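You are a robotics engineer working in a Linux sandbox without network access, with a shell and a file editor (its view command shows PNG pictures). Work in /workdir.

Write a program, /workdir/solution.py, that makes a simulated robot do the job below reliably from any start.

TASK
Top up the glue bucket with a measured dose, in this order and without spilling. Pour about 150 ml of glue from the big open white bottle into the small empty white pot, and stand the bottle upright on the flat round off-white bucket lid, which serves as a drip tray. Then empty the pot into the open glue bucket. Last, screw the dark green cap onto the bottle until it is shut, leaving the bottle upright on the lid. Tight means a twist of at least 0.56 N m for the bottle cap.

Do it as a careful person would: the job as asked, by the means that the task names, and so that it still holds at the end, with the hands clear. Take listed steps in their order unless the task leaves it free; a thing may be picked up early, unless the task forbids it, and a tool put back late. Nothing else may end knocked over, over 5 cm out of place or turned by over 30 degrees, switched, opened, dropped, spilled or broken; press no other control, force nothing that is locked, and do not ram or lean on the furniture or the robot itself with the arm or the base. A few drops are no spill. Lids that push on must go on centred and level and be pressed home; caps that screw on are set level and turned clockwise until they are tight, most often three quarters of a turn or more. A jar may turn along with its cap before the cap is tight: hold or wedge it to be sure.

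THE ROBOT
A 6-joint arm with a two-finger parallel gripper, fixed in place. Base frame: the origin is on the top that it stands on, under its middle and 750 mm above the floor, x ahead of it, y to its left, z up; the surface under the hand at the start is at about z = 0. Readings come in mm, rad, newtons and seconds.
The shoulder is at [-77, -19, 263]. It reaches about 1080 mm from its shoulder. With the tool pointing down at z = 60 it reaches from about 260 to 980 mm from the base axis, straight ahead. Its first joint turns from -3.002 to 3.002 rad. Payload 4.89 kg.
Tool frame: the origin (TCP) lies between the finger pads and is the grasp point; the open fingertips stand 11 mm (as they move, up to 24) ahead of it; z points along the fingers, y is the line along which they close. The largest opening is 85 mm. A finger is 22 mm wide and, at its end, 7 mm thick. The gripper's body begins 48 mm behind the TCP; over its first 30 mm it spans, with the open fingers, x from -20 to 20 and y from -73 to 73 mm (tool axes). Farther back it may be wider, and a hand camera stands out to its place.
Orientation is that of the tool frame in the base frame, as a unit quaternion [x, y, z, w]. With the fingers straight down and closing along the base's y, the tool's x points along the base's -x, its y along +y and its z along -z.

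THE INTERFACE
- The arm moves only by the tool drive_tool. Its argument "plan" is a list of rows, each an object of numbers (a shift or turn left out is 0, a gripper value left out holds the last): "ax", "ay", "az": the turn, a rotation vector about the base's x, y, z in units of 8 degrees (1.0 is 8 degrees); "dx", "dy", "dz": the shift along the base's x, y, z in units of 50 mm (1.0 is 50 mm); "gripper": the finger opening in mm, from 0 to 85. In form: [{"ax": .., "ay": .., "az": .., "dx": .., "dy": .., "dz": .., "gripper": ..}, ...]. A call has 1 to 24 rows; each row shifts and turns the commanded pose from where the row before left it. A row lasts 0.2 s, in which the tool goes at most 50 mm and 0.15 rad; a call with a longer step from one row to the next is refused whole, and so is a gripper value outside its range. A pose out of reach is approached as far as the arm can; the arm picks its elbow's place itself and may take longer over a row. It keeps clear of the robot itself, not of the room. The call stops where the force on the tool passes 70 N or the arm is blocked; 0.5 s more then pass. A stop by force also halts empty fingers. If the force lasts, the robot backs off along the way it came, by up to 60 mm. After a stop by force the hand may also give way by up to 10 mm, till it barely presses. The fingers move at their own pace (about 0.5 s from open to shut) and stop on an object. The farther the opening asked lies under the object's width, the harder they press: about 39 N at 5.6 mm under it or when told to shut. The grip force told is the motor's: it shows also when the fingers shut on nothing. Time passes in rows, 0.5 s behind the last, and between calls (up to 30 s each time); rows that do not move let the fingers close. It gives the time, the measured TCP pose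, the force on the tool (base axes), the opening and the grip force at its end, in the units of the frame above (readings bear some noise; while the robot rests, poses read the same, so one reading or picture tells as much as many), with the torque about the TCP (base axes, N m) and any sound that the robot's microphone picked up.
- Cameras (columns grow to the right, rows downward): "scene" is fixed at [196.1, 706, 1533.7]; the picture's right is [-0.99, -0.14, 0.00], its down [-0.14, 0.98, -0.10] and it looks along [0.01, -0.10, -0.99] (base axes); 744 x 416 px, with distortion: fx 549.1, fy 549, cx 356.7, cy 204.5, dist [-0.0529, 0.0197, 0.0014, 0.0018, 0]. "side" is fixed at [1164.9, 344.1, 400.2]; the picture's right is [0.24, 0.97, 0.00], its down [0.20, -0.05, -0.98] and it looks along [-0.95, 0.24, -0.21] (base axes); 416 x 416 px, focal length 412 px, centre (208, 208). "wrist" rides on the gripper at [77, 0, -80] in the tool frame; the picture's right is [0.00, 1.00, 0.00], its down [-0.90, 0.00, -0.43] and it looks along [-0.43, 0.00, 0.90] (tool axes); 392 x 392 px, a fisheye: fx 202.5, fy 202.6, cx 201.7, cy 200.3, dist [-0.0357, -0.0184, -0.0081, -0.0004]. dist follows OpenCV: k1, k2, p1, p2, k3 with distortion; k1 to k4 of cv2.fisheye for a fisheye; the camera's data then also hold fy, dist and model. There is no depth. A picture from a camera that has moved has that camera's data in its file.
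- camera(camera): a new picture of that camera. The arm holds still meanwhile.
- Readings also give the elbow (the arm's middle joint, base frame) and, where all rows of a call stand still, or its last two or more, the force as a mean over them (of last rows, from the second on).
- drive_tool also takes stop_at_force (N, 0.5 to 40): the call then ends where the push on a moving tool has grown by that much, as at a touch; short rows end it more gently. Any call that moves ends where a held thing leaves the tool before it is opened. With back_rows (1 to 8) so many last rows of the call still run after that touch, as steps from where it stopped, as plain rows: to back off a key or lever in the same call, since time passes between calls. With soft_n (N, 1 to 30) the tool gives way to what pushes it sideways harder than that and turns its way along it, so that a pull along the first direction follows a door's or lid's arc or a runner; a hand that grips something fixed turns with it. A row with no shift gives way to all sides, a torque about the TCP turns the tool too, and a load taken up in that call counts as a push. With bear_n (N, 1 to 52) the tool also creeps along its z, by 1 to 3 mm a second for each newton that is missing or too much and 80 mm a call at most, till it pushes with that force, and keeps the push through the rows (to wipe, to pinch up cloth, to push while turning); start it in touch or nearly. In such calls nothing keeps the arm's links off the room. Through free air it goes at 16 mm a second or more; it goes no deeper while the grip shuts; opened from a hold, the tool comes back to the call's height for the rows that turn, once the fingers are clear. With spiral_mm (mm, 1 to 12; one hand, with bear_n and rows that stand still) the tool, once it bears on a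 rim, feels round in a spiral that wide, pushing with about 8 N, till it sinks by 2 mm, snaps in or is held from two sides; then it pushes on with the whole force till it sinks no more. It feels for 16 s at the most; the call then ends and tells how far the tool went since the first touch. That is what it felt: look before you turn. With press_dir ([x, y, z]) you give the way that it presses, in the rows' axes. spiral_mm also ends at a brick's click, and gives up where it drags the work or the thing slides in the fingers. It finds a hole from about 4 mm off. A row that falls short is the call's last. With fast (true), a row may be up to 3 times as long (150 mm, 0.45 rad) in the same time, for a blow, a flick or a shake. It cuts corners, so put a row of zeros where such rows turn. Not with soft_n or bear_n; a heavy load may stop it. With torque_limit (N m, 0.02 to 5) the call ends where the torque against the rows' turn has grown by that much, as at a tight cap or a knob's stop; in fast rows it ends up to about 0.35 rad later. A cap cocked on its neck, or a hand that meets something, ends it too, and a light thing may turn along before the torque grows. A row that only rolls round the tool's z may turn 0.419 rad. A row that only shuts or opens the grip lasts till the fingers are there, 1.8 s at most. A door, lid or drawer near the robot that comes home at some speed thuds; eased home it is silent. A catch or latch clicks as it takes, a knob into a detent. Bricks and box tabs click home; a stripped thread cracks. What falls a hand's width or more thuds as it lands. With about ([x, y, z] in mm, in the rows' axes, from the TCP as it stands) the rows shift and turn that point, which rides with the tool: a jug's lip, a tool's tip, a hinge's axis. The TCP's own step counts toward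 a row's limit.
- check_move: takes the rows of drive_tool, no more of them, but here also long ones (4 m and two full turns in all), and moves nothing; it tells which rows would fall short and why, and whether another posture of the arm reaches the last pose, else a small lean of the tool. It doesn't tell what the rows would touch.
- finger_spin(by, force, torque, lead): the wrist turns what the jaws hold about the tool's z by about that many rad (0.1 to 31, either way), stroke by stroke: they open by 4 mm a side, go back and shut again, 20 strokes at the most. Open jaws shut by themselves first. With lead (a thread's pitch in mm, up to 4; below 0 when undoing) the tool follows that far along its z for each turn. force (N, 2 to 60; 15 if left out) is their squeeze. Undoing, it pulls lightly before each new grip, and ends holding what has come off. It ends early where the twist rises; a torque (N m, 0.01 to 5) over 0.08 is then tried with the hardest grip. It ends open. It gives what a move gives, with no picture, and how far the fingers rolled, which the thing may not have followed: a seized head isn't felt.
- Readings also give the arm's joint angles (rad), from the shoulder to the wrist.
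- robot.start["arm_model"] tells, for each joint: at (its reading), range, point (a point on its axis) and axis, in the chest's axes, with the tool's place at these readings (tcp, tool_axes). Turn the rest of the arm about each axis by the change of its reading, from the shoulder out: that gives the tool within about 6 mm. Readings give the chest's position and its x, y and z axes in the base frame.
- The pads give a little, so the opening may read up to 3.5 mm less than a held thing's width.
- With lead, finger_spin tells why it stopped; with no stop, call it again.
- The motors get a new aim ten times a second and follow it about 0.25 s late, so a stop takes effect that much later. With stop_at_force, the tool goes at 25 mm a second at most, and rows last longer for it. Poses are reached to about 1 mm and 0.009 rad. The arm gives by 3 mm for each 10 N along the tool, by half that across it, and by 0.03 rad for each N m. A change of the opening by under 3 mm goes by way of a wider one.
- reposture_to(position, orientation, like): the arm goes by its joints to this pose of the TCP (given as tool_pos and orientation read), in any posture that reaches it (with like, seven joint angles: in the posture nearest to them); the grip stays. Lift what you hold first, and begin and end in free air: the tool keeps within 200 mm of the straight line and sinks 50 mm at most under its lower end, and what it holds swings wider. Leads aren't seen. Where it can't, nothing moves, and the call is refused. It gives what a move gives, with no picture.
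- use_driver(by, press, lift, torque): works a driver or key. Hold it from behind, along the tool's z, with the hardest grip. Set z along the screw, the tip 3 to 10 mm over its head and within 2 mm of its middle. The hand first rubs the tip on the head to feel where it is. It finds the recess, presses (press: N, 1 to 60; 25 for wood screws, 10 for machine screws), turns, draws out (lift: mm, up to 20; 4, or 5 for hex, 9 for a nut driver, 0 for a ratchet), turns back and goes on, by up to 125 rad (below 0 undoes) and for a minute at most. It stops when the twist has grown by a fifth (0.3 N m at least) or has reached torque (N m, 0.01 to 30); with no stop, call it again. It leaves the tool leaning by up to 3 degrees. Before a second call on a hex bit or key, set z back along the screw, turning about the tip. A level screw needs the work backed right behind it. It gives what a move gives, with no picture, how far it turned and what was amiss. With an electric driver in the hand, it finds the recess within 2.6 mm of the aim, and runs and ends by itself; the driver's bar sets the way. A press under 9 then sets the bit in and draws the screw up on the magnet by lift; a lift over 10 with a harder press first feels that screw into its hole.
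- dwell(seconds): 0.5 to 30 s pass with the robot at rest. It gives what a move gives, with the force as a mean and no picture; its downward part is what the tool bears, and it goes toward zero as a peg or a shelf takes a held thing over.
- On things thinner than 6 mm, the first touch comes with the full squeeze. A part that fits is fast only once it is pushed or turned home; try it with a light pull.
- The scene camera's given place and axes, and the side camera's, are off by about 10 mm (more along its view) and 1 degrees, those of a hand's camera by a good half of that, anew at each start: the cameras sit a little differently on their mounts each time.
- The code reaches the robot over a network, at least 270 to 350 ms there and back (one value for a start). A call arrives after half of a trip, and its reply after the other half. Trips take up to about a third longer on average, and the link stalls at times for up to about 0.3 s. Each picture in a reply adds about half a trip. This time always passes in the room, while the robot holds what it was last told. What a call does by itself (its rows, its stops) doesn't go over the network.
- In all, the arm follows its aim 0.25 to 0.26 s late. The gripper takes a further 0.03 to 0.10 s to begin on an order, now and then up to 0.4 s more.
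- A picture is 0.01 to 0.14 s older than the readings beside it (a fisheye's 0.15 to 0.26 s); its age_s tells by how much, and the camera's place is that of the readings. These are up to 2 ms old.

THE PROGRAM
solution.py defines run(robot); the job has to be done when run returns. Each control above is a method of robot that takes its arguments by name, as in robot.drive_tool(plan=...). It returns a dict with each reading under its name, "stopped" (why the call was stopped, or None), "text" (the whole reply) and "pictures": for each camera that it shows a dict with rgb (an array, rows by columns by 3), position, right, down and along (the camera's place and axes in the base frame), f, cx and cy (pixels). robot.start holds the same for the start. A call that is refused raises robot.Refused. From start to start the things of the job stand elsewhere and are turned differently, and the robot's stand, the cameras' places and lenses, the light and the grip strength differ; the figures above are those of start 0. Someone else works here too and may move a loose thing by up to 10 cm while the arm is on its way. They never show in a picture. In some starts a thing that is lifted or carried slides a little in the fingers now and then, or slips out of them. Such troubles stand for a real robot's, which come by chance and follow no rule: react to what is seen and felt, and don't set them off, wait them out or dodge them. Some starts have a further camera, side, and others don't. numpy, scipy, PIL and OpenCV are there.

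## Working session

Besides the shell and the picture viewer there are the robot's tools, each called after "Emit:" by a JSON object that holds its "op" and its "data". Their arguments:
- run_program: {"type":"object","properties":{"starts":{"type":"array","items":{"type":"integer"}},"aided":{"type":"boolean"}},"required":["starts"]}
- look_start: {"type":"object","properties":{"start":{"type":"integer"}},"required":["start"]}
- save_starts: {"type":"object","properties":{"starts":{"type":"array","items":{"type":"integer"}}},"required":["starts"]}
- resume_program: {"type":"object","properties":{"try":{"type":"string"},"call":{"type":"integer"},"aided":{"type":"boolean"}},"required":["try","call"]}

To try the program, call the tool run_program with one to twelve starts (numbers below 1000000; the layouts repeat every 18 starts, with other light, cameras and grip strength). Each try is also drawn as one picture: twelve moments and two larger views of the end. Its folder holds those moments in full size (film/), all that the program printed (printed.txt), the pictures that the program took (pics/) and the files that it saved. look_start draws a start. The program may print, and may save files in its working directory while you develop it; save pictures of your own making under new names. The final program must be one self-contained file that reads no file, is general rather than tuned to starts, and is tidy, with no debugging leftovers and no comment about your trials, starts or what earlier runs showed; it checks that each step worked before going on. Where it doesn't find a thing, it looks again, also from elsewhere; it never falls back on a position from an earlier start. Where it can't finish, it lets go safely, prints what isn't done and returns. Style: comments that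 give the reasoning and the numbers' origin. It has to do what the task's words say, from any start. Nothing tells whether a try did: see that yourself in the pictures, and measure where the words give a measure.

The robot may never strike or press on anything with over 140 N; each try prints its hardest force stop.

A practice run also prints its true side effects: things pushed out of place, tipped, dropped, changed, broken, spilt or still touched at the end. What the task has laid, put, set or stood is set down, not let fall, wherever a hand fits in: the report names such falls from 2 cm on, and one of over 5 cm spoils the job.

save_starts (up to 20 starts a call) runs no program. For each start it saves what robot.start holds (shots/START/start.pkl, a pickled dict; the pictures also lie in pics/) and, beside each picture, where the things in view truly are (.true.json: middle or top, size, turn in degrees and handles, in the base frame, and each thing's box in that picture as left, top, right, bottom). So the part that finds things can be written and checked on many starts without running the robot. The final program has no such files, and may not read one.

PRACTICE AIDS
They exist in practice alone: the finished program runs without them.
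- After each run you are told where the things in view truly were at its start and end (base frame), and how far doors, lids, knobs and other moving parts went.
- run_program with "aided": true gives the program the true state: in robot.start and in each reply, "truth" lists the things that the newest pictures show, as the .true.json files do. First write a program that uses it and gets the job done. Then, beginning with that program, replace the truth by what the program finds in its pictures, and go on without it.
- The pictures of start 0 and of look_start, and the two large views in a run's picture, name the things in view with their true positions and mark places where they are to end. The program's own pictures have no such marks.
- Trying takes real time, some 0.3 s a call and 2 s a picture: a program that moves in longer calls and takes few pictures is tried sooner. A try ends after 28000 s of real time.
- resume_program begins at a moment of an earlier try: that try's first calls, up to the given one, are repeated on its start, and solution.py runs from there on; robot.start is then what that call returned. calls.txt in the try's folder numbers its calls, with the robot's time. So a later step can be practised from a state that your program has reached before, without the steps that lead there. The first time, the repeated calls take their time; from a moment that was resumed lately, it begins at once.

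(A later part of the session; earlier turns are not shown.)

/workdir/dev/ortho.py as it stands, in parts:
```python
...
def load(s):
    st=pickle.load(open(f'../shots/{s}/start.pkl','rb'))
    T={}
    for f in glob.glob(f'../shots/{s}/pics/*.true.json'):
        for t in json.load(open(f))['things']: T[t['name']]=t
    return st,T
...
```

```bash
cd /workdir; ls; ls dev runs; cat dev/lib0.py
```

```text
dev
pics
runs
shots
solution.py
start0
zoom.py
dev:
e1.py
e10.py
e11.py
e12.py
e13.py
e14.py
e15.py
e2.py
e3.py
e4.py
e5.py
e6.py
e7.py
e8.py
e9.py
lib0.py
mont.py
ortho.py
t.py
vol.py

runs:
002_start16
003_start16
004_start16
005_start16
006_start16
007_start16
008_start16
009_start2
010_start2
011_start2
012_start2
013_start2
014_start2
015_start2
016_start2
017_start2
018_start2
019_start2
020_start2
021_start0
022_start0
023_start0
024_start0
025_start0
026_start1
026_start3
026_start4
026_start5
026_start6
026_start7
027_start14
027_start7
import pickle, time
import numpy as np, cv2
from scipy.spatial.transform import Rotation as Rot

UP = np.array([0., 0., 1.])
def unit(v):
    v = np.asarray(v, float); return v / np.linalg.norm(v)
def rotv(v): return Rot.from_rotvec(np.asarray(v, float)).as_matrix()
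def logr(R): return Rot.from_matrix(R).as_rotvec()
def frame(z, x):
    z = unit(z); x = unit(np.asarray(x, float) - z * np.dot(x, z))
    return np.column_stack([x, np.cross(z, x), z])
def heading(a): return np.array([np.cos(a), np.sin(a), 0.])

DEV_MODEL = {'at': [0.31241, -0.07854, 0.0, 1.48702, 1.40848, 1.5708, 0.31224], 'range': [[-2.96706, 2.96706], [-1.65806, 1.95477], [0.0, 0.0], [0.03491, 2.86234], [-1.15192, 4.76475], [-2.96706, 2.96706], [-3.05433, 3.05433]], 'point': [[60.0, 0.0, 0.0], [17.6, 131.3, 0.0], [17.6, 131.3, 0.0], [26.1, -3.6, 423.7], [394.2, 115.3, 487.1], [355.2, 236.1, 487.1], [450.4, 266.9, 387.1]], 'axis': [[0.0, 0.0, 1.0], [-0.3073, 0.9516, 0.0], [0.0, 0.0, 0.0], [-0.3073, 0.9516, 0.0], [0.3073, -0.9516, 0.0], [-0.9516, -0.3073, -0.0001], [0.0001, 0.0001, -1.0]], 'slides': [False, False, False, False, False, False, False], 'tcp': [450.4, 266.9, 245.1], 'tool_axes': [[-1.0, -0.0001, -0.0001], [-0.0001, 1.0, 0.0001], [0.0001, 0.0001, -1.0]]}
class Kin:
    def __init__(s, start):
        m = start.get('arm_model', DEV_MODEL); c = np.array(start['chest position'])
        s.idx = [i for i, r in enumerate(m['range']) if r[1] > r[0]]
        s.at = np.array(m['at'])[s.idx]; s.rng = np.array(m['range'])[s.idx]
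        s.pt = np.array(m['point'])[s.idx] + c
        s.ax = np.array([unit(m['axis'][i]) for i in s.idx])
        s.tcp = np.array(m['tcp']) + c
        s.R0 = Rot.from_matrix(np.array(m['tool_axes']).T).as_matrix()
    def fk(s, q):
        R = np.eye(3); t = np.zeros(3); P = []; A = []
        for p, a, d in zip(s.pt, s.ax, q - s.at):
            P.append(R @ p + t); A.append(R @ a)
            Q = cv2.Rodrigues(a * d)[0]
            t = R @ (p - Q @ p) + t; R = R @ Q
        return R @ s.tcp + t, R @ s.R0, np.array(P), np.array(A)
    def ik(s, p, R, q, n=60):
        q = np.array(q, float)
        for _ in range(n):
            p1, R1, P, A = s.fk(q)
            e = np.r_[(p - p1) / 300, cv2.Rodrigues(R @ R1.T)[0].ravel()]
            if np.abs(e).max() < 2e-4: return q
            J = np.vstack([np.cross(A, p1 - P).T / 300, A.T])
            d = J.T @ np.linalg.solve(J @ J.T + 1e-4 * np.eye(6), e)
            q += d * min(1, 0.4 / np.abs(d).max())
        return None

class Arm:
    def __init__(s, robot):
        s.r = robot; s.kin = Kin(robot.start); s.n = 0; s.log = []
        s.take(robot.start); s.sync()
    def sync(s):
        s.cp, s.cR = s.p.copy(), s.R.copy()
    def take(s, o):
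        s.o = o
        if 'tool_pos' in o:
            s.p = np.array(o['tool_pos'], float); s.R = Rot.from_quat(o['orientation']).as_matrix()
            s.q = np.array(o['joint angles'])[s.kin.idx]
        return o
    def where(s, name='refill'):
        t = s.r.dwell(seconds=0.5).get('truth') or []
        t = [x for x in t if name in x['name']] or [x for x in s.r.camera(camera='side')['truth'] if name in x['name']] or [x for x in s.r.camera(camera='scene')['truth'] if name in x['name']]
        return [(x['centre'], x.get('tilt')) for x in t]
    def brief(s, tag=''):
        o = s.o
        print(tag, 'p', o.get('tool_pos'), 'F', o.get('mean force', o.get('force')), 'T', o.get('ft_torque'), 'w', o.get('grip_width'), o.get('finger_force'))
    def show(s, tag=''):
        o = s.o
        print(tag, 't', o.get('time'), 'p', o.get('tool_pos'), 'F', o.get('force'), 'T', o.get('ft_torque'), 'w', o.get('grip_width'), o.get('finger_force'), 'q', np.round(s.q, 2), 'stop', o.get('stopped'), 'mean', o.get('mean force'), 'err', np.round(s.p - s.cp, 1), np.round(np.degrees(logr(s.R @ s.cR.T)), 1))
    def rows(s, dp, dr, n, grip=None):
        a = np.asarray(dr) / n / np.radians(8); d = np.asarray(dp) / n / 50
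        r = dict(ax=a[0], ay=a[1], az=a[2], dx=d[0], dy=d[1], dz=d[2])
        r = {k: float(v) for k, v in r.items()}
        if grip is not None: r['gripper'] = float(grip)
        return [dict(r) for _ in range(n)]
    def drive(s, rows, **kw):
        for i in range(0, len(rows), 24):
            s.take(s.r.drive_tool(plan=rows[i:i + 24], **kw))
            for r in rows[i:i + 24]:
                s.cp = s.cp + 50 * np.array([r.get(k, 0) for k in ('dx', 'dy', 'dz')])
                s.cR = rotv(np.radians(8) * np.array([r.get(k, 0) for k in ('ax', 'ay', 'az')])) @ s.cR
            if s.o['stopped']: print('STOP', s.o['stopped']); s.sync(); break
        return s.o
    def move(s, p=None, R=None, step=45., turn=0.14, grip=None, **kw):
        p = s.cp if p is None else np.asarray(p, float); R = s.cR if R is None else R
        dp = p - s.cp; dr = logr(R @ s.cR.T)
        n = int(max(1, np.ceil(np.linalg.norm(dp) / step), np.ceil(np.linalg.norm(dr) / turn)))
        return s.drive(s.rows(dp, dr, n, grip), **kw)
    def joints(s, q, **kw):
        """straight line in joint space, as rows"""
        q0 = s.q; n = 1
        while True:
            T = [s.kin.fk(q0 + (q - q0) * k / n)[:2] for k in range(n + 1)]
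            st = [(b[0] - a[0], logr(b[1] @ a[1].T)) for a, b in zip(T, T[1:])]
            m = max(max(np.linalg.norm(d) / 48, np.linalg.norm(r) / 0.145) for d, r in st)
            if m <= 1: break
            n = int(np.ceil(n * m))
        return s.drive([s.rows(d, r, 1)[0] for d, r in st], **kw)
    def repose(s, p, R, q):
        like = np.zeros(7); like[s.kin.idx] = q
        s.take(s.r.reposture_to(position=[float(x) for x in p], orientation=Rot.from_matrix(R).as_quat().tolist(), like=like.tolist())); s.sync()
    def grip(s, w):
        return s.drive([dict(gripper=float(w))])
    def pic(s, cam, name=None):
        o = s.r.camera(camera=cam)
        p = o['pictures'][cam]
        if name:
            pickle.dump(dict(p, tool_p=s.p, tool_R=s.R, truth=o.get('truth')), open(name + '.pkl', 'wb'))
        return p
    def dwell(s, t):
        return s.take(s.r.dwell(seconds=t))

def truth(o):
    t = o['truth']
    if isinstance(t, dict): t = t.get('things', t)
    return {x['name']: np.array(x['centre']) for x in t}

def rays(pic, uv):
    uv = np.asarray(uv, float).reshape(-1, 1, 2)
    K = np.array([[pic['f'], 0, pic['cx']], [0, pic.get('fy', pic['f']), pic['cy']], [0, 0, 1.]])
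    if pic.get('model') == 'fisheye': n = cv2.fisheye.undistortPoints(uv, K, np.array(pic['dist'], float))
    else: n = cv2.undistortPoints(uv, K, np.array(pic.get('dist', np.zeros(5)), float))
    n = n.reshape(-1, 2)
    return n[:, :1] * pic['right'] + n[:, 1:] * pic['down'] + pic['along']
def on_plane(pic, uv, z):
    d = rays(pic, uv); c = np.array(pic['position'])
    return c + d * ((z - c[2]) / d[:, 2])[:, None]
def project(pic, P):
    P = np.asarray(P, float).reshape(-1, 3) - pic['position']
    x, y, z = P @ pic['right'], P @ pic['down'], P @ pic['along']
    k = pic.get('dist', np.zeros(5))
    if pic.get('model') == 'fisheye':
        r = np.hypot(x, y) + 1e-9; t = np.arctan2(r, z); t2 = t * t
        g = t * (1 + t2 * (k[0] + t2 * (k[1] + t2 * (k[2] + t2 * k[3])))) / r
        x, y = x * g, y * g
    else:
        x, y = x / z, y / z; r2 = x * x + y * y
        g = 1 + r2 * (k[0] + r2 * (k[1] + r2 * k[4]))
        x, y = x * g + 2 * k[2] * x * y + k[3] * (r2 + 2 * x * x), y * g + k[2] * (r2 + 2 * y * y) + 2 * k[3] * x * y
    return np.column_stack([pic['f'] * x + pic['cx'], pic.get('fy', pic['f']) * y + pic['cy']])

def tip(w): return np.sqrt(57.15 ** 2 - (w / 2 - 5.5) ** 2) - 32.7
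def down(a):
    """tool down, camera on the side opposite to heading a"""
    return frame(-UP, -heading(a))
def azim(p): return np.arctan2(p[1], p[0] - 60)
def goto(A, p, R, **kw):
    q = A.kin.ik(np.asarray(p, float), R, A.q)
    assert q is not None, 'ik'
    A.joints(q, **kw); A.move(p, R)
def arc(A, pivot, axis, ang, step, **kw):
    n = int(np.ceil(abs(ang) / step)); Q = rotv(axis * ang / n); p = A.cp.copy(); rows = []
    for k in range(n):
        p1 = pivot + Q @ (p - pivot); rows += A.rows(p1 - p, axis * ang / n, 1); p = p1
    return A.drive(rows, **kw)
def seen(A, *names, cam='scene'):
    return [(x['name'][-8:], x['centre'], x.get('tilt')) for x in A.r.camera(camera=cam)['truth'] if any(n in x['name'] for n in names)]
def slant(a, beta):
    """tool along heading a, beta below level; camera behind/below"""
    return frame(np.cos(beta) * heading(a) - np.sin(beta) * UP, -np.sin(beta) * heading(a) - np.cos(beta) * UP)
def neck_tcp(b, R, z0=217.):
    return b + z0 * UP - 22.7 * R[:, 2] - 11 * R[:, 0]
def neck_deep(b, R, z0=220.5, s0=10.):
    return b + z0 * UP - s0 * R[:, 2] - 11 * R[:, 0]
def mforce(A, n=3):
    A.drive([{} if False else dict(dx=0.)] * n); return np.array(A.o['mean force'])
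def tipto(A, piv, ax, off, th, goal, big=4):
    F = np.array(A.o.get('mean force', A.o['force']))
    while abs(goal - th) > 1e-6:
        d = np.clip(goal - th, -big, big) if th >= 10 else np.clip(goal - th, -2, 2)
        neck = A.cp + A.cR @ off; er = unit(neck - piv)
        corr = er * np.clip((F @ er - np.interp(th, [0, 40, 70], [3, 3, -1])) * 0.15, -1, 1)
        Q = rotv(ax * np.radians(d)); p1 = piv + Q @ (A.cp + corr - piv)
        A.drive(A.rows(p1 - A.cp, ax * np.radians(d), 3) + [dict(dx=0.)] * 4); th += d
        F = np.array(A.o['mean force'])
        assert A.o['grip_width'] > 30
    return th
def pinch(c, h):
    z = -np.cos(0.1) * UP + np.sin(0.1) * heading(h)
    R = frame(z, heading(h + np.pi / 2)); return c - 53.5 * heading(h) + 88 * UP, R
def arcrows(A, p, pivot, axis, ang, n):
    Q = rotv(axis * ang / n); rows = []
    for k in range(n):
        p1 = pivot + Q @ (p - pivot); rows += A.rows(p1 - p, axis * ang / n, 1); p = p1
    return rows, p
```

```bash
cd /workdir; cat dev/e15.py; cat dev/ortho.py; cat dev/mont.py; cat dev/vol.py
```

```text
import re
def run(robot):
    A = Arm(robot)
    def rows_q(qs, p0, R0):
        out = []
        for q in qs:
            p, R = A.kin.fk(np.array(q))[:2]; out += A.rows(p - p0, logr(R @ R0.T), 1); p0, R0 = p, R
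        return out
    p0, R0 = A.kin.fk(A.q)[:2]
    for q1 in (-0.2, 0.1, 0.3, 0.45, 0.6, 0.8, 1.0, 1.2, 1.4, 1.6, 1.9):
        q2s = np.arange(-0.14, -0.75, -0.03)
        qs = [[(q1 + A.q[0]) / 2, 0, 1.6, 1.6, 1.57, 0], [q1, 0, 1.6, 1.6, 1.57, 0]] + [[q1, q2, 1.6 - q2, 1.6, 1.57, 0] for q2 in q2s]
        o = robot.check_move(plan=rows_q(qs, p0, R0))
        print(q1, str(o.get('would fall short'))[:150])
exec(open('lib0.py').read())
import json,glob
from PIL import Image
def load(s):
    st=pickle.load(open(f'../shots/{s}/start.pkl','rb'))
    T={}
    for f in glob.glob(f'../shots/{s}/pics/*.true.json'):
        for t in json.load(open(f))['things']: T[t['name']]=t
    return st,T
def ortho(pic,z,x0,x1,y0,y1,res):
    X,Y=np.meshgrid(np.arange(x0,x1,res),np.arange(y1,y0,-res))
    uv=project(pic,np.c_[X.ravel(),Y.ravel(),np.full(X.size,z)]).reshape(*X.shape,2).astype(np.float32)
    return cv2.remap(pic['rgb'],uv[...,0],uv[...,1],cv2.INTER_LINEAR)
if __name__=='__main__':
    out=[]
    for s,(x0,y0) in ((2,(-400,-200)),(1,(-100,-800))):
        st,T=load(s); res=1.6
        im=ortho(st['pictures']['scene'],60,x0,x0+1400,y0,y0+1300,res)
        for x in range(x0,x0+1400,100):
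            for y in range(y0,y0+1300,100):
                cv2.circle(im,(int((x-x0)/res),int((y0+1300-y)/res)),2,(0,0,255),-1)
                if x%200==0 and y%200==0: cv2.putText(im,f'{x},{y}',(int((x-x0)/res)+3,int((y0+1300-y)/res)),0,0.35,(0,0,255))
        cv2.circle(im,(int((60-x0)/res),int((y0+1300)/res)),8,(255,0,0),2)
        out.append(im)
    Image.fromarray(np.hstack(out)).save('../pics/z.png')
import sys
from PIL import Image
out=sys.argv[1]; sc=float(sys.argv[2]); cols=int(sys.argv[3])
ims=[Image.open(f).convert('RGB') for f in sys.argv[4:]]
ims=[i.resize((int(i.width*sc),int(i.height*sc)),Image.BICUBIC) for i in ims]
w=max(i.width for i in ims);h=max(i.height for i in ims)
M=Image.new('RGB',(w*cols,h*((len(ims)+cols-1)//cols)))
for k,i in enumerate(ims): M.paste(i,((k%cols)*w,(k//cols)*h))
M.save(out)
import numpy as np
# inner profile guess
z=np.arange(2.5,238,1.); r=np.interp(z,[0,162,213,238],[48.5,48.5,18.5,18])
def vol(th):
    th=np.radians(th); h=238*np.cos(th)-18*np.sin(th)
    d=np.clip((h-z*np.cos(th))/np.sin(th)/r,-1,1)
    a=r*r*(np.arcsin(d)+d*np.sqrt(1-d*d)+np.pi/2)
    return a.sum()/1000,(a*z).sum()/a.sum()
for t in range(60,92,2): print(t,np.round(vol(t)))
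```

```bash
cd /workdir; for i in 9 10 11 12 13; do echo "=== e$i"; cat dev/e$i.py; done
```

```text
=== e9
def run(robot):
    A = Arm(robot)
    def chk(p, R, tag):
        o = robot.check_move(plan=A.rows(np.asarray(p) - A.cp, logr(R @ A.cR.T), 1)); print(tag, {k: v for k, v in o.items() if k not in ('text', 'truth')}, o['text'])
    chk([33, 313, 321], A.cR, 'a')
    chk([19, 283, 321], A.cR, 'a2')
    chk([19, 283, 321], down(1.7), 'b')
    chk([19, 283, 150], down(1.7), 'c')
    chk([19, 233, 321], down(1.7), 'd')
    chk([19, 283, 321], slant(3.6, 0.9), 'e')
    chk([590, 260, 321], slant(1.3, 0.9), 'f')
=== e10
def run(robot):
    A = Arm(robot)
    T = truth(robot.start)
    b = T['glue refill bottle'] * [1, 1, 0]; pot = T['glue pot'] * [1, 1, 0]
    goto(A, [600, 300, 450], down(0.6)); A.move([620, 280, 200], down(1.0))
    print([x for x in robot.camera(camera='wrist')['truth'] if 'strip' in x['name'] or 'ply' in x['name'] or (x['centre'][2] < 70 and 'pad' in x['name'])])
    A.move([650, 400, 300], down(1.0))
    blk = np.array([620, 262, 0.]); a = np.radians(78); u = heading(a)
    dest = blk + u * (233 - 30 + 53)
    def pinch(c, h):
        z = -np.cos(0.1) * UP + np.sin(0.1) * heading(h)
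        R = frame(z, heading(h + np.pi / 2)); return c - 53.5 * heading(h) + 88 * UP, R
    g, R = pinch(pot, azim(pot))
    goto(A, g - 100 * R[:, 2], R); A.move(g - 40 * R[:, 2], grip=36); A.move(g, step=15); A.grip(0); A.brief('pot')
    A.move(g + 45 * UP, step=10); A.dwell(5); A.brief('weigh pot'); print([x for x in robot.camera(camera='wrist')['truth'] if 'pot' in x['name']])
    g, R = pinch(dest, azim(dest))
    A.move(g + 45 * UP, R, step=30); A.move(g - 8 * UP, step=2, stop_at_force=3); A.brief('pot down'); print(g)
    A.grip(36); A.move(g - 100 * R[:, 2]); print(dest, seen(A, 'pot', cam='wrist'))
    A.move([500, 550, 400], down(1.), grip=85)
    be = np.radians(60); R = slant(azim(b), be); g = neck_tcp(b, R)
    goto(A, g + 80 * UP - 100 * heading(azim(b)), R); A.move(g - 50 * R[:, 2]); A.move(g, step=15); A.grip(0); A.brief('neck')
    A.move(g + 40 * UP, step=8); A.dwell(5); A.brief('weigh')
    R2 = slant(a, be); stand = blk - 48 * u
    A.move(neck_tcp(np.array([500, 470, 0.]), R2) + 40 * UP, R2, step=20, turn=0.08); A.move(A.cp + 40 * UP, step=15); A.move(neck_tcp(stand + 60 * u, R2) + 80 * UP, step=20); A.move(neck_tcp(stand, R2) + 80 * UP, step=20); A.dwell(2); A.show('over')
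    A.move(neck_tcp(stand, R2) + 50 * UP, step=2, stop_at_force=8); A.dwell(1); A.brief('down'); print(seen(A, 'refill', 'ply', 'pot', cam='wrist'))
    print(neck_tcp(stand, R2))
=== e11
def run(robot):
    A = Arm(robot)
    a = np.radians(78); u = heading(a)
    def pinch(c, h):
        z = -np.cos(0.1) * UP + np.sin(0.1) * heading(h)
        R = frame(z, heading(h + np.pi / 2)); return c - 53.5 * heading(h) + 88 * UP, R
    A.move(A.cp - 3 * UP, step=1); A.dwell(1); A.brief('lower'); A.grip(85)
    A.move(A.cp - 60 * A.cR[:, 2]); A.move(A.cp + 60 * UP)
    b = np.array([x for x in robot.camera(camera='wrist')['truth'] if 'refill' in x['name']][0]['centre']) * [1, 1, 0] + 60 * UP
    print(b)
    goto(A, [600, 500, 400], down(1.))
    pot = np.array([590, 634, 0.])
    dest = b * [1, 1, 0] + u * (48 + 233 - 30 + 53)
    g, R = pinch(pot, 1.9)
    goto(A, g - 200 * R[:, 2], R); A.move(g - 40 * R[:, 2], grip=36); A.move(g, step=15); A.grip(0); A.brief('pot')
    A.move(g + 10 * UP, step=10); A.dwell(5); A.brief('weigh pot')
    g, R = pinch(dest, 1.9)
    A.move(g + 10 * UP, R, step=30); A.move(g - 8 * UP, step=2, stop_at_force=3); A.brief('pot down'); print(g)
    A.grip(36); A.move(g - 100 * R[:, 2]); print(dest, seen(A, 'pot', cam='wrist'))
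    A.move(A.cp + 250 * UP, grip=85)
    be = np.radians(37); R = slant(a, be); g = neck_tcp(b, R)
    goto(A, g + 80 * UP - 50 * u, R); A.move(g - 40 * R[:, 2]); A.move(g, step=15); A.grip(0); A.show('neck')
    piv = b + 48 * u; ax = np.cross(UP, u); th = 0
    for t in (5, 15, 30, 45, 60, 70):
        arc(A, piv, ax, np.radians(t - th), np.radians(1.5)); th = t; A.dwell(1); A.show(str(t)); print(seen(A, 'refill', 'glue pot', cam='side'))
    print(A.o['text'])
=== e12
def run(robot):
    A = Arm(robot)
    a = np.radians(78); u = heading(a); b = np.array([609, 216, 60.])
    A.move(A.cp - 3 * UP, step=1); A.grip(85)
    be = np.radians(35); R = slant(a, be); g = neck_deep(b, R)
    A.move(g + 5 * UP, R); A.move(g); A.dwell(10); A.brief('zero'); A.grip(0)
    A.move(g + 10 * UP, step=3); A.dwell(10); A.brief('weigh'); A.move(g, step=2); A.dwell(1); A.brief('down')
    piv = b + 45 * u; ax = np.cross(UP, u); off = R.T @ (b + 229 * UP - g)
    th = tipto(A, piv, ax, off, 0, 78)
    print(A.cp, seen(A, 'refill', cam='wrist'))
    while th < 88:
        Q = rotv(ax * np.radians(1)); p1 = piv + Q @ (A.cp - piv)
        A.drive(A.rows(p1 - A.cp, ax * np.radians(1), 3)); th += 1
        A.pic('wrist'); A.dwell(12)
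        F = np.array(A.o['mean force']); neck = A.p + A.R @ off; er = unit(neck - piv); A.pic('wrist')
        print(th, A.o['time'], np.round([(neck - b) @ u, neck[2] - 60], 1), 'Ft %.2f Fr %.2f T %.2f' % (F @ np.cross(ax, er), F @ er, np.array(A.o['ft_torque']) @ ax), A.o['grip_width'])
=== e13
def run(robot):
    A = Arm(robot)
    T = truth(robot.start)
    b = T['glue refill bottle'] * [1, 1, 0]; pot = T['glue pot'] * [1, 1, 0]; bk = T['glue bucket'] * [1, 1, 0]
    a = np.radians(152); u = heading(a); dest = bk + u * (88 + 205)
    goto(A, bk + [20, 120, 330], down(1.4)); A.pic('wrist', 'bucket1'); A.move(bk + [20, 120, 260]); A.pic('wrist', 'bucket2'); A.move(bk + [0, 220, 330])
    g, R = pinch(pot, azim(pot))
    goto(A, g - 200 * R[:, 2], R); A.move(g - 40 * R[:, 2], grip=36); A.move(g, step=15); A.grip(0); A.brief('pot')
    A.move(g + 45 * UP, step=10)
    for c in (np.array([300, 620, 0.]), np.array([80, 560, 0.]), dest):
        g, R = pinch(c, azim(c)); A.move(g + 45 * UP, R, step=30)
    A.move(g - 8 * UP, step=2, stop_at_force=3); A.brief('pot down')
    A.grip(36); A.move(g - 100 * R[:, 2]); print(dest, seen(A, 'pot', cam='wrist'))
    A.move([100, 520, 400], grip=85)
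    be = np.radians(30); h = azim(b) + 0.6; R = slant(h, be); g = neck_deep(b, R, 220, 6)
    goto(A, g + 100 * UP - 100 * heading(h), R); A.move(g - 50 * R[:, 2]); A.dwell(8); A.brief('zero'); A.move(g, step=15); A.grip(0); A.brief('neck')
    A.move(g + 20 * UP, step=8); A.dwell(8); A.brief('weigh'); A.pic('wrist', 'held0')
    R2 = slant(a, be)
    A.move(neck_deep(bk + [0, 220, 20], R2, 220, 6), R2, step=20, turn=0.08); A.brief('near')
    A.move(A.cp + 190 * UP, step=20); A.brief('up')
    A.move(neck_deep(bk + 15 * u + 210 * UP, R2, 220, 6), step=20); A.move(A.cp - 70 * UP, step=15); A.dwell(8); A.show('in'); A.pic('wrist', 'held1')
    print(seen(A, 'refill', 'glue b', cam='wrist'), A.cp)
```

```bash
cd /workdir; python - <<'E'
import json,glob
for s in range(18):
    T={}
    for f in glob.glob(f'shots/{s}/pics/*.true.json'):
        for t in json.load(open(f))['things']: T[t['name']]=t
    print(s,[ (k[:14],[round(v) for v in t.get('centre',t.get('top'))][:2]) for k,t in T.items() if any(w in k for w in ('bucket','pot','refill','lid'))], len(glob.glob(f'shots/{s}/pics/*.png')))
print([(k,t.get('size')) for k,t in T.items()])
E
python dev/mont.py pics/m.png 0.62 4 $(for s in $(seq 0 17); do echo shots/$s/pics/000_scene.png; done)
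```

```text
0 [('glue refill bo', [284, 853]), ('glue pot', [618, 678]), ('bucket lid', [288, 659]), ('glue bucket', [319, 323])] 3
1 [('glue refill bo', [697, -521]), ('glue pot', [342, -411]), ('bucket lid', [495, -240]), ('glue bucket', [713, -38])] 3
2 [('glue refill bo', [137, 880]), ('glue pot', [390, 830]), ('bucket lid', [280, 620]), ('glue bucket', [269, 323])] 3
3 [('glue refill bo', [198, 786]), ('glue pot', [441, 861]), ('bucket lid', [280, 620]), ('glue bucket', [269, 323])] 3
4 [('glue refill bo', [223, 821]), ('glue pot', [485, 673]), ('bucket lid', [280, 620]), ('glue bucket', [269, 323]), ('bucket handle', [322, 330])] 3
5 [('glue refill bo', [35, 656]), ('glue pot', [544, 859]), ('bucket lid', [215, 853]), ('glue bucket', [269, 323])] 3
6 [('glue refill bo', [118, 893]), ('glue pot', [454, 875]), ('bucket lid', [280, 620]), ('glue bucket', [269, 323])] 3
7 [('glue refill bo', [103, 824]), ('glue pot', [553, 797]), ('bucket lid', [291, 562]), ('glue bucket', [269, 273])] 3
8 [('glue refill bo', [207, 856]), ('glue pot', [478, 667]), ('bucket lid', [280, 620]), ('glue bucket', [269, 323])] 3
9 [('glue refill bo', [277, 831]), ('glue pot', [550, 737]), ('bucket lid', [280, 620]), ('glue bucket', [269, 323])] 3
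10 [('glue refill bo', [161, 820]), ('glue pot', [540, 861]), ('bucket lid', [330, 620]), ('glue bucket', [319, 323])] 3
11 [('glue refill bo', [141, 842]), ('glue pot', [550, 692]), ('bucket lid', [280, 620]), ('glue bucket', [269, 323])] 3
12 [('glue refill bo', [285, 874]), ('glue pot', [696, 762]), ('bucket lid', [330, 620]), ('glue bucket', [319, 323])] 3
13 [('glue refill bo', [209, 824]), ('glue pot', [604, 793]), ('bucket lid', [398, 642]), ('glue bucket', [269, 323])] 3
14 [('glue refill bo', [37, 650]), ('glue pot', [593, 655]), ('bucket lid', [238, 732]), ('glue bucket', [269, 273]), ('bucket handle', [322, 280])] 3
15 [('glue refill bo', [72, 680]), ('glue pot', [473, 742]), ('bucket lid', [280, 620]), ('glue bucket', [269, 323])] 3
16 [('glue refill bo', [707, 140]), ('glue pot', [559, -57]), ('bucket lid', [520, 180]), ('glue bucket', [531, 477])] 3
17 [('glue refill bo', [158, 854]), ('glue pot', [507, 867]), ('bucket lid', [251, 619]), ('glue bucket', [269, 323])] 3
[('glue refill bottle', [100.0, 100.0, 238.0]), ('glue pot', [110.0, 107.0, 90.0]), ('bucket lid', [202.0, 202.0, 9.0]), ('glue bucket', [185.0, 182.0, 190.0])]
```

View /workdir/pics/m.png

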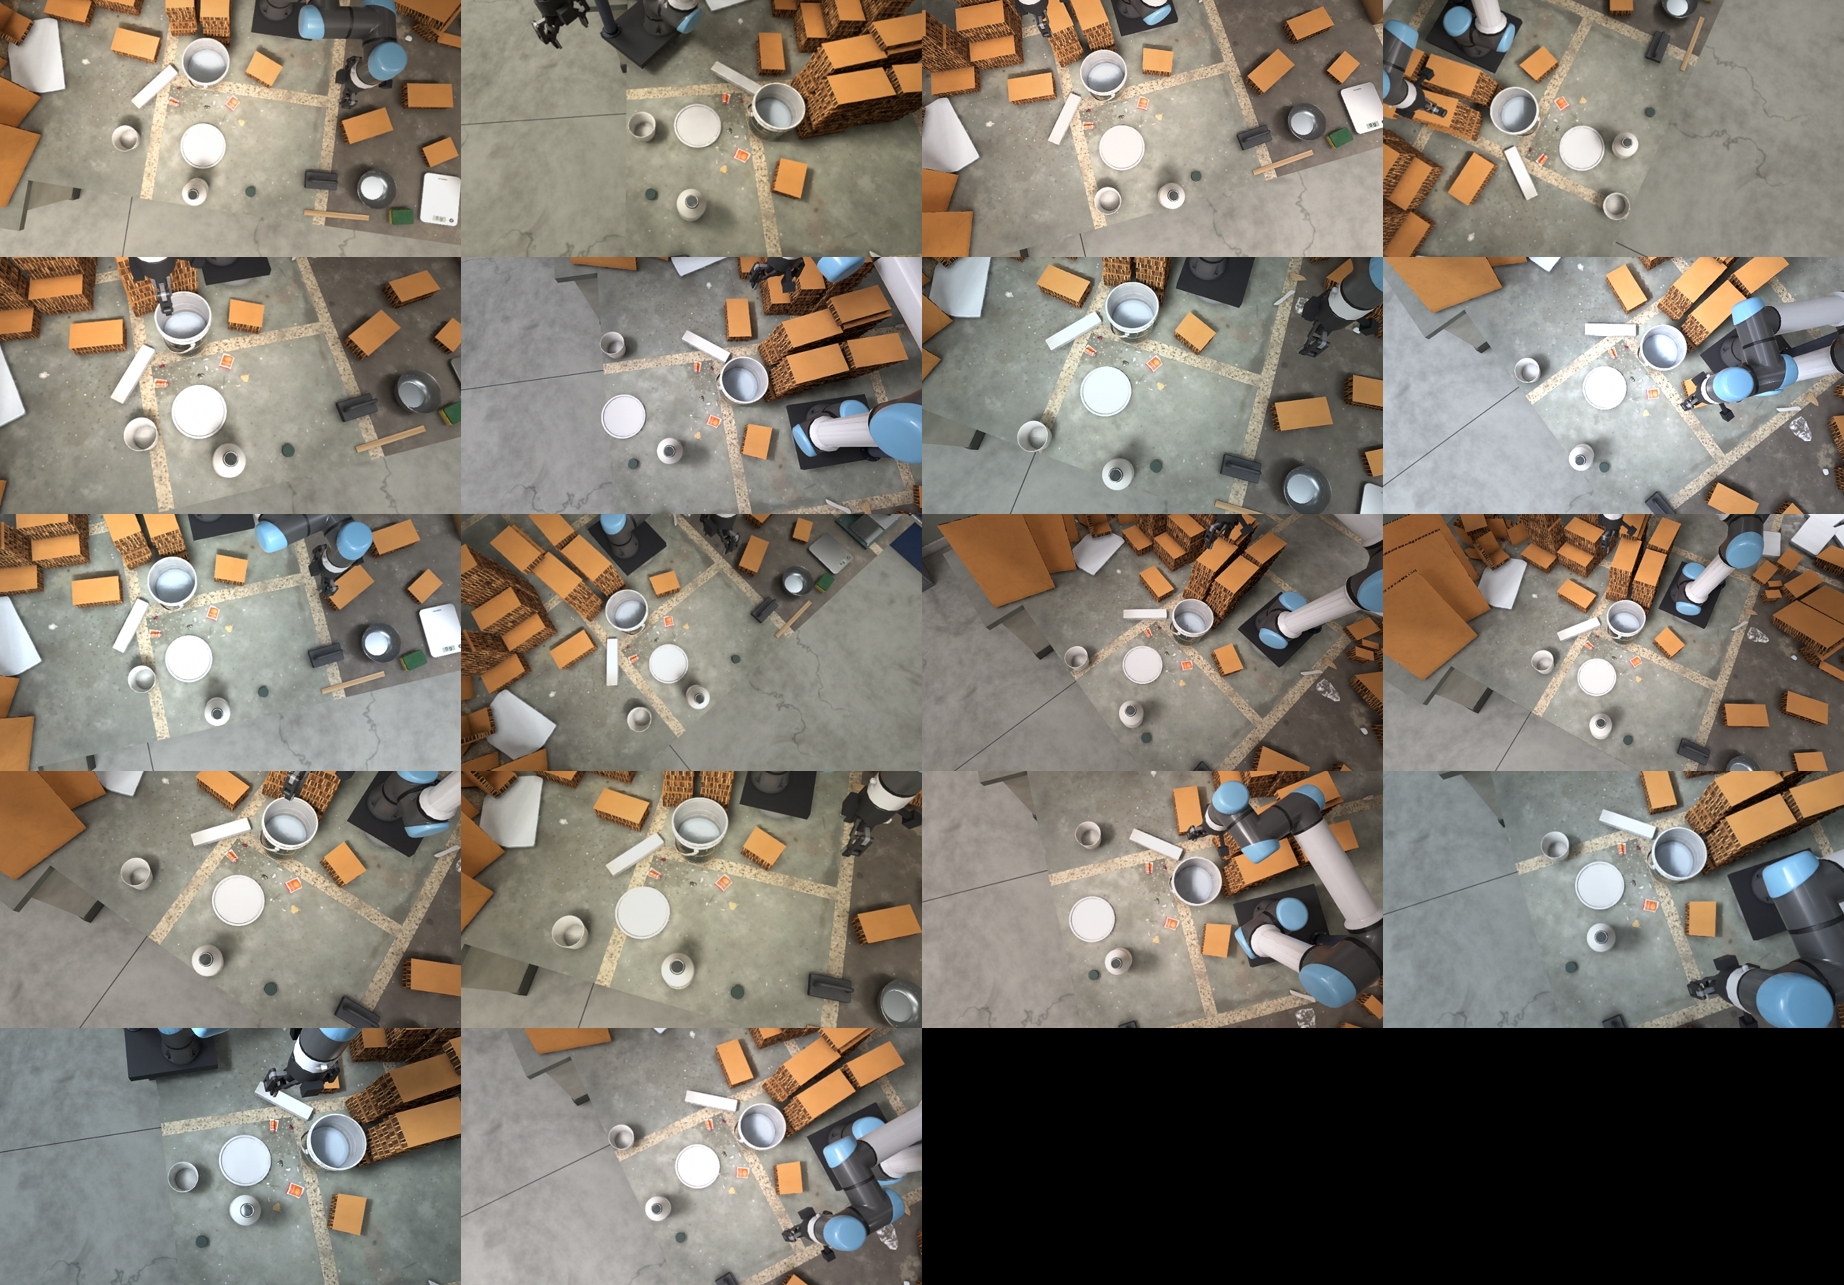

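```bash
cd /workdir; cat dev/e14.py; ls runs/02*; tail -30 runs/025_start0/printed.txt; cat runs/021_start0/printed.txt
```

```text
def run(robot):
    A = Arm(robot)
    bk = np.array([319, 323, 0.]); a = np.radians(152); u = heading(a); ax = np.cross(UP, u); D = np.radians
    R = slant(a, D(30)); g = neck_deep(bk + 37 * u + 140 * UP, R, 220, 6); piv = bk + 87 * u + 190 * UP
    W = 11.46
    for peak, slow in PLAN:
        A.move(g, R, step=5)
        if slow:
            arc(A, piv, ax, D(80), D(3.6))
            for k in range(80, peak): arc(A, piv, ax, D(1), D(0.34)); A.dwell(5)
        else: arc(A, piv, ax, D(peak), D(3.7)); A.pic('wrist'); A.dwell(1); A.pic('wrist'); A.dwell(12)
        z = A.p[2]; s = seen(A, 'refill', cam='wrist')
        arc(A, piv, ax, -D(peak), D(3.7)); A.move(A.cp - 20 * u, step=5); A.dwell(1); A.dwell(20); w = -A.o['mean force'][2]
        print(peak, slow, 'z %.1f W %.2f dW %.2f' % (z, w, W - w), A.o['grip_width'], s, seen(A, 'refill', cam='wrist')); W = w
runs/020_start2:
calls.txt
film
film.png
pics
printed.txt
solution.py

runs/021_start0:
bucket1.pkl
bucket2.pkl
calls.txt
film
film.png
held0.pkl
held1.pkl
pics
printed.txt
solution.py

runs/022_start0:
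calls.txt
film
film.png
pics
printed.txt
solution.py

runs/023_start0:
calls.txt
film
film.png
pics
printed.txt
solution.py

runs/024_start0:
calls.txt
film
film.png
pics
printed.txt
solution.py

runs/025_start0:
calls.txt
film
film.png
pics
printed.txt
solution.py

runs/026_start1:
bottle0.pkl
bottle1.pkl
bucket0.pkl
bucket1.pkl
calls.txt
film
film.png
lid0.pkl
lid1.pkl
pics
pot0.pkl
pot1.pkl
printed.txt
solution.py

runs/026_start3:
bottle0.pkl
bottle1.pkl
bucket0.pkl
bucket1.pkl
calls.txt
film
film.png
lid0.pkl
lid1.pkl
pics
pot0.pkl
pot1.pkl
printed.txt
solution.py

runs/026_start4:
bottle0.pkl
bottle1.pkl
bucket0.pkl
bucket1.pkl
calls.txt
film
film.png
lid0.pkl
lid1.pkl
pics
pot0.pkl
pot1.pkl
printed.txt
solution.py

runs/026_start5:
bottle0.pkl
bottle1.pkl
bucket0.pkl
bucket1.pkl
calls.txt
film
film.png
lid0.pkl
lid1.pkl
pics
pot0.pkl
pot1.pkl
printed.txt
solution.py

runs/026_start6:
bottle0.pkl
bottle1.pkl
bucket0.pkl
bucket1.pkl
calls.txt
film
film.png
lid0.pkl
lid1.pkl
pics
pot0.pkl
pot1.pkl
printed.txt
solution.py

runs/026_start7:
bottle0.pkl
bottle1.pkl
bucket0.pkl
bucket1.pkl
calls.txt
film
film.png
lid0.pkl
lid1.pkl
pics
pot0.pkl
pot1.pkl
printed.txt
solution.py

runs/027_start14:
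calls.txt
film
film.png
pics
printed.txt
solution.py

runs/027_start7:
calls.txt
film
film.png
pics
printed.txt
solution.py
88 1 z 249.8 W 11.13 dW 0.33 37.1 [('l bottle', [185.0, 393.0, 243.0], 87)] [('l bottle', [304.0, 329.0, 256.0], 0)]
88 0 z 249.5 W 9.09 dW 2.04 36.4 [('l bottle', [186.0, 393.0, 242.0], 86)] [('l bottle', [303.0, 332.0, 254.0], 0)]
pot p [583.7, 636.4, 88.1] F [-0.28, -0.34, 0.89] T [0.14, -0.08, 0.03] w 5.6 36.0
STOP stopped in row 23: the force on the tool changed by as much as was asked; the commanded pose now lies on the row's line, as far along as the tool got
pot down p [60.0, 407.1, 88.8] F [-0.2, -0.5, 0.7] T [0.03, 0.02, 0.02] w 5.6 36.1
[ 60.29635529 460.5551679    0.        ] [('glue pot', [60.0, 458.0, 45.0], 0)]
zero p [297.7, 809.5, 258.9] F [0.04, 0.04, 0.08] T [0.0, 0.03, -0.02] w 85.2 0.0
neck p [283.2, 851.9, 234.1] F [1.45, 0.38, 0.39] T [0.04, -0.04, 0.01] w 38.0 38.9
weigh p [283.2, 852.7, 252.8] F [-0.06, 0.11, -11.41] T [0.0, -0.01, 0.0] w 37.6 36.2
near p [317.5, 542.4, 253.7] F [-1.8, -0.9, -12.2] T [-0.01, 0.06, 0.03] w 37.6 35.9
up p [319.5, 542.3, 442.1] F [0.2, 0.0, -11.1] T [0.03, 0.08, -0.03] w 37.6 35.9
in t 86.4 p [305.5, 330.1, 372.7] F [-0.2, 0.0, -11.3] T [0.0, 0.01, 0.0] w 37.6 36.3 q [ 0.22  0.09  1.78  0.94  0.98 -2.75] stop None mean [0.01, 0.02, -11.46] err [ 0.  -0.1  0.2] [0.3 0.1 0.3]
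[('l bottle', [306.0, 329.0, 256.0], 1), ('e bucket', [319.0, 323.0, 95.0], 0)] [305.48750462 330.18472124 372.52627944]
```

```bash
cd /workdir; python - <<'E'
import pickle,glob
from PIL import Image
import numpy as np
rows=[]
for s in (1,4,5):
    rows.append(np.hstack([pickle.load(open(f'runs/026_start{s}/{n}.pkl','rb'))['rgb'] for n in ('bucket0','lid1','pot0','bottle0','bottle1')]))
rows.append(np.hstack([pickle.load(open(f,'rb'))['rgb'] for f in ('runs/021_start0/held0.pkl','runs/021_start0/held1.pkl')]+[pickle.load(open(glob.glob(f'runs/00*_start16/{n}.pkl')[0],'rb'))['rgb'] for n in ('cap60','cap_over','cap_on')]))
Image.fromarray(np.vstack(rows)).save('pics/m.png')
E
```

```text
(no output)
```

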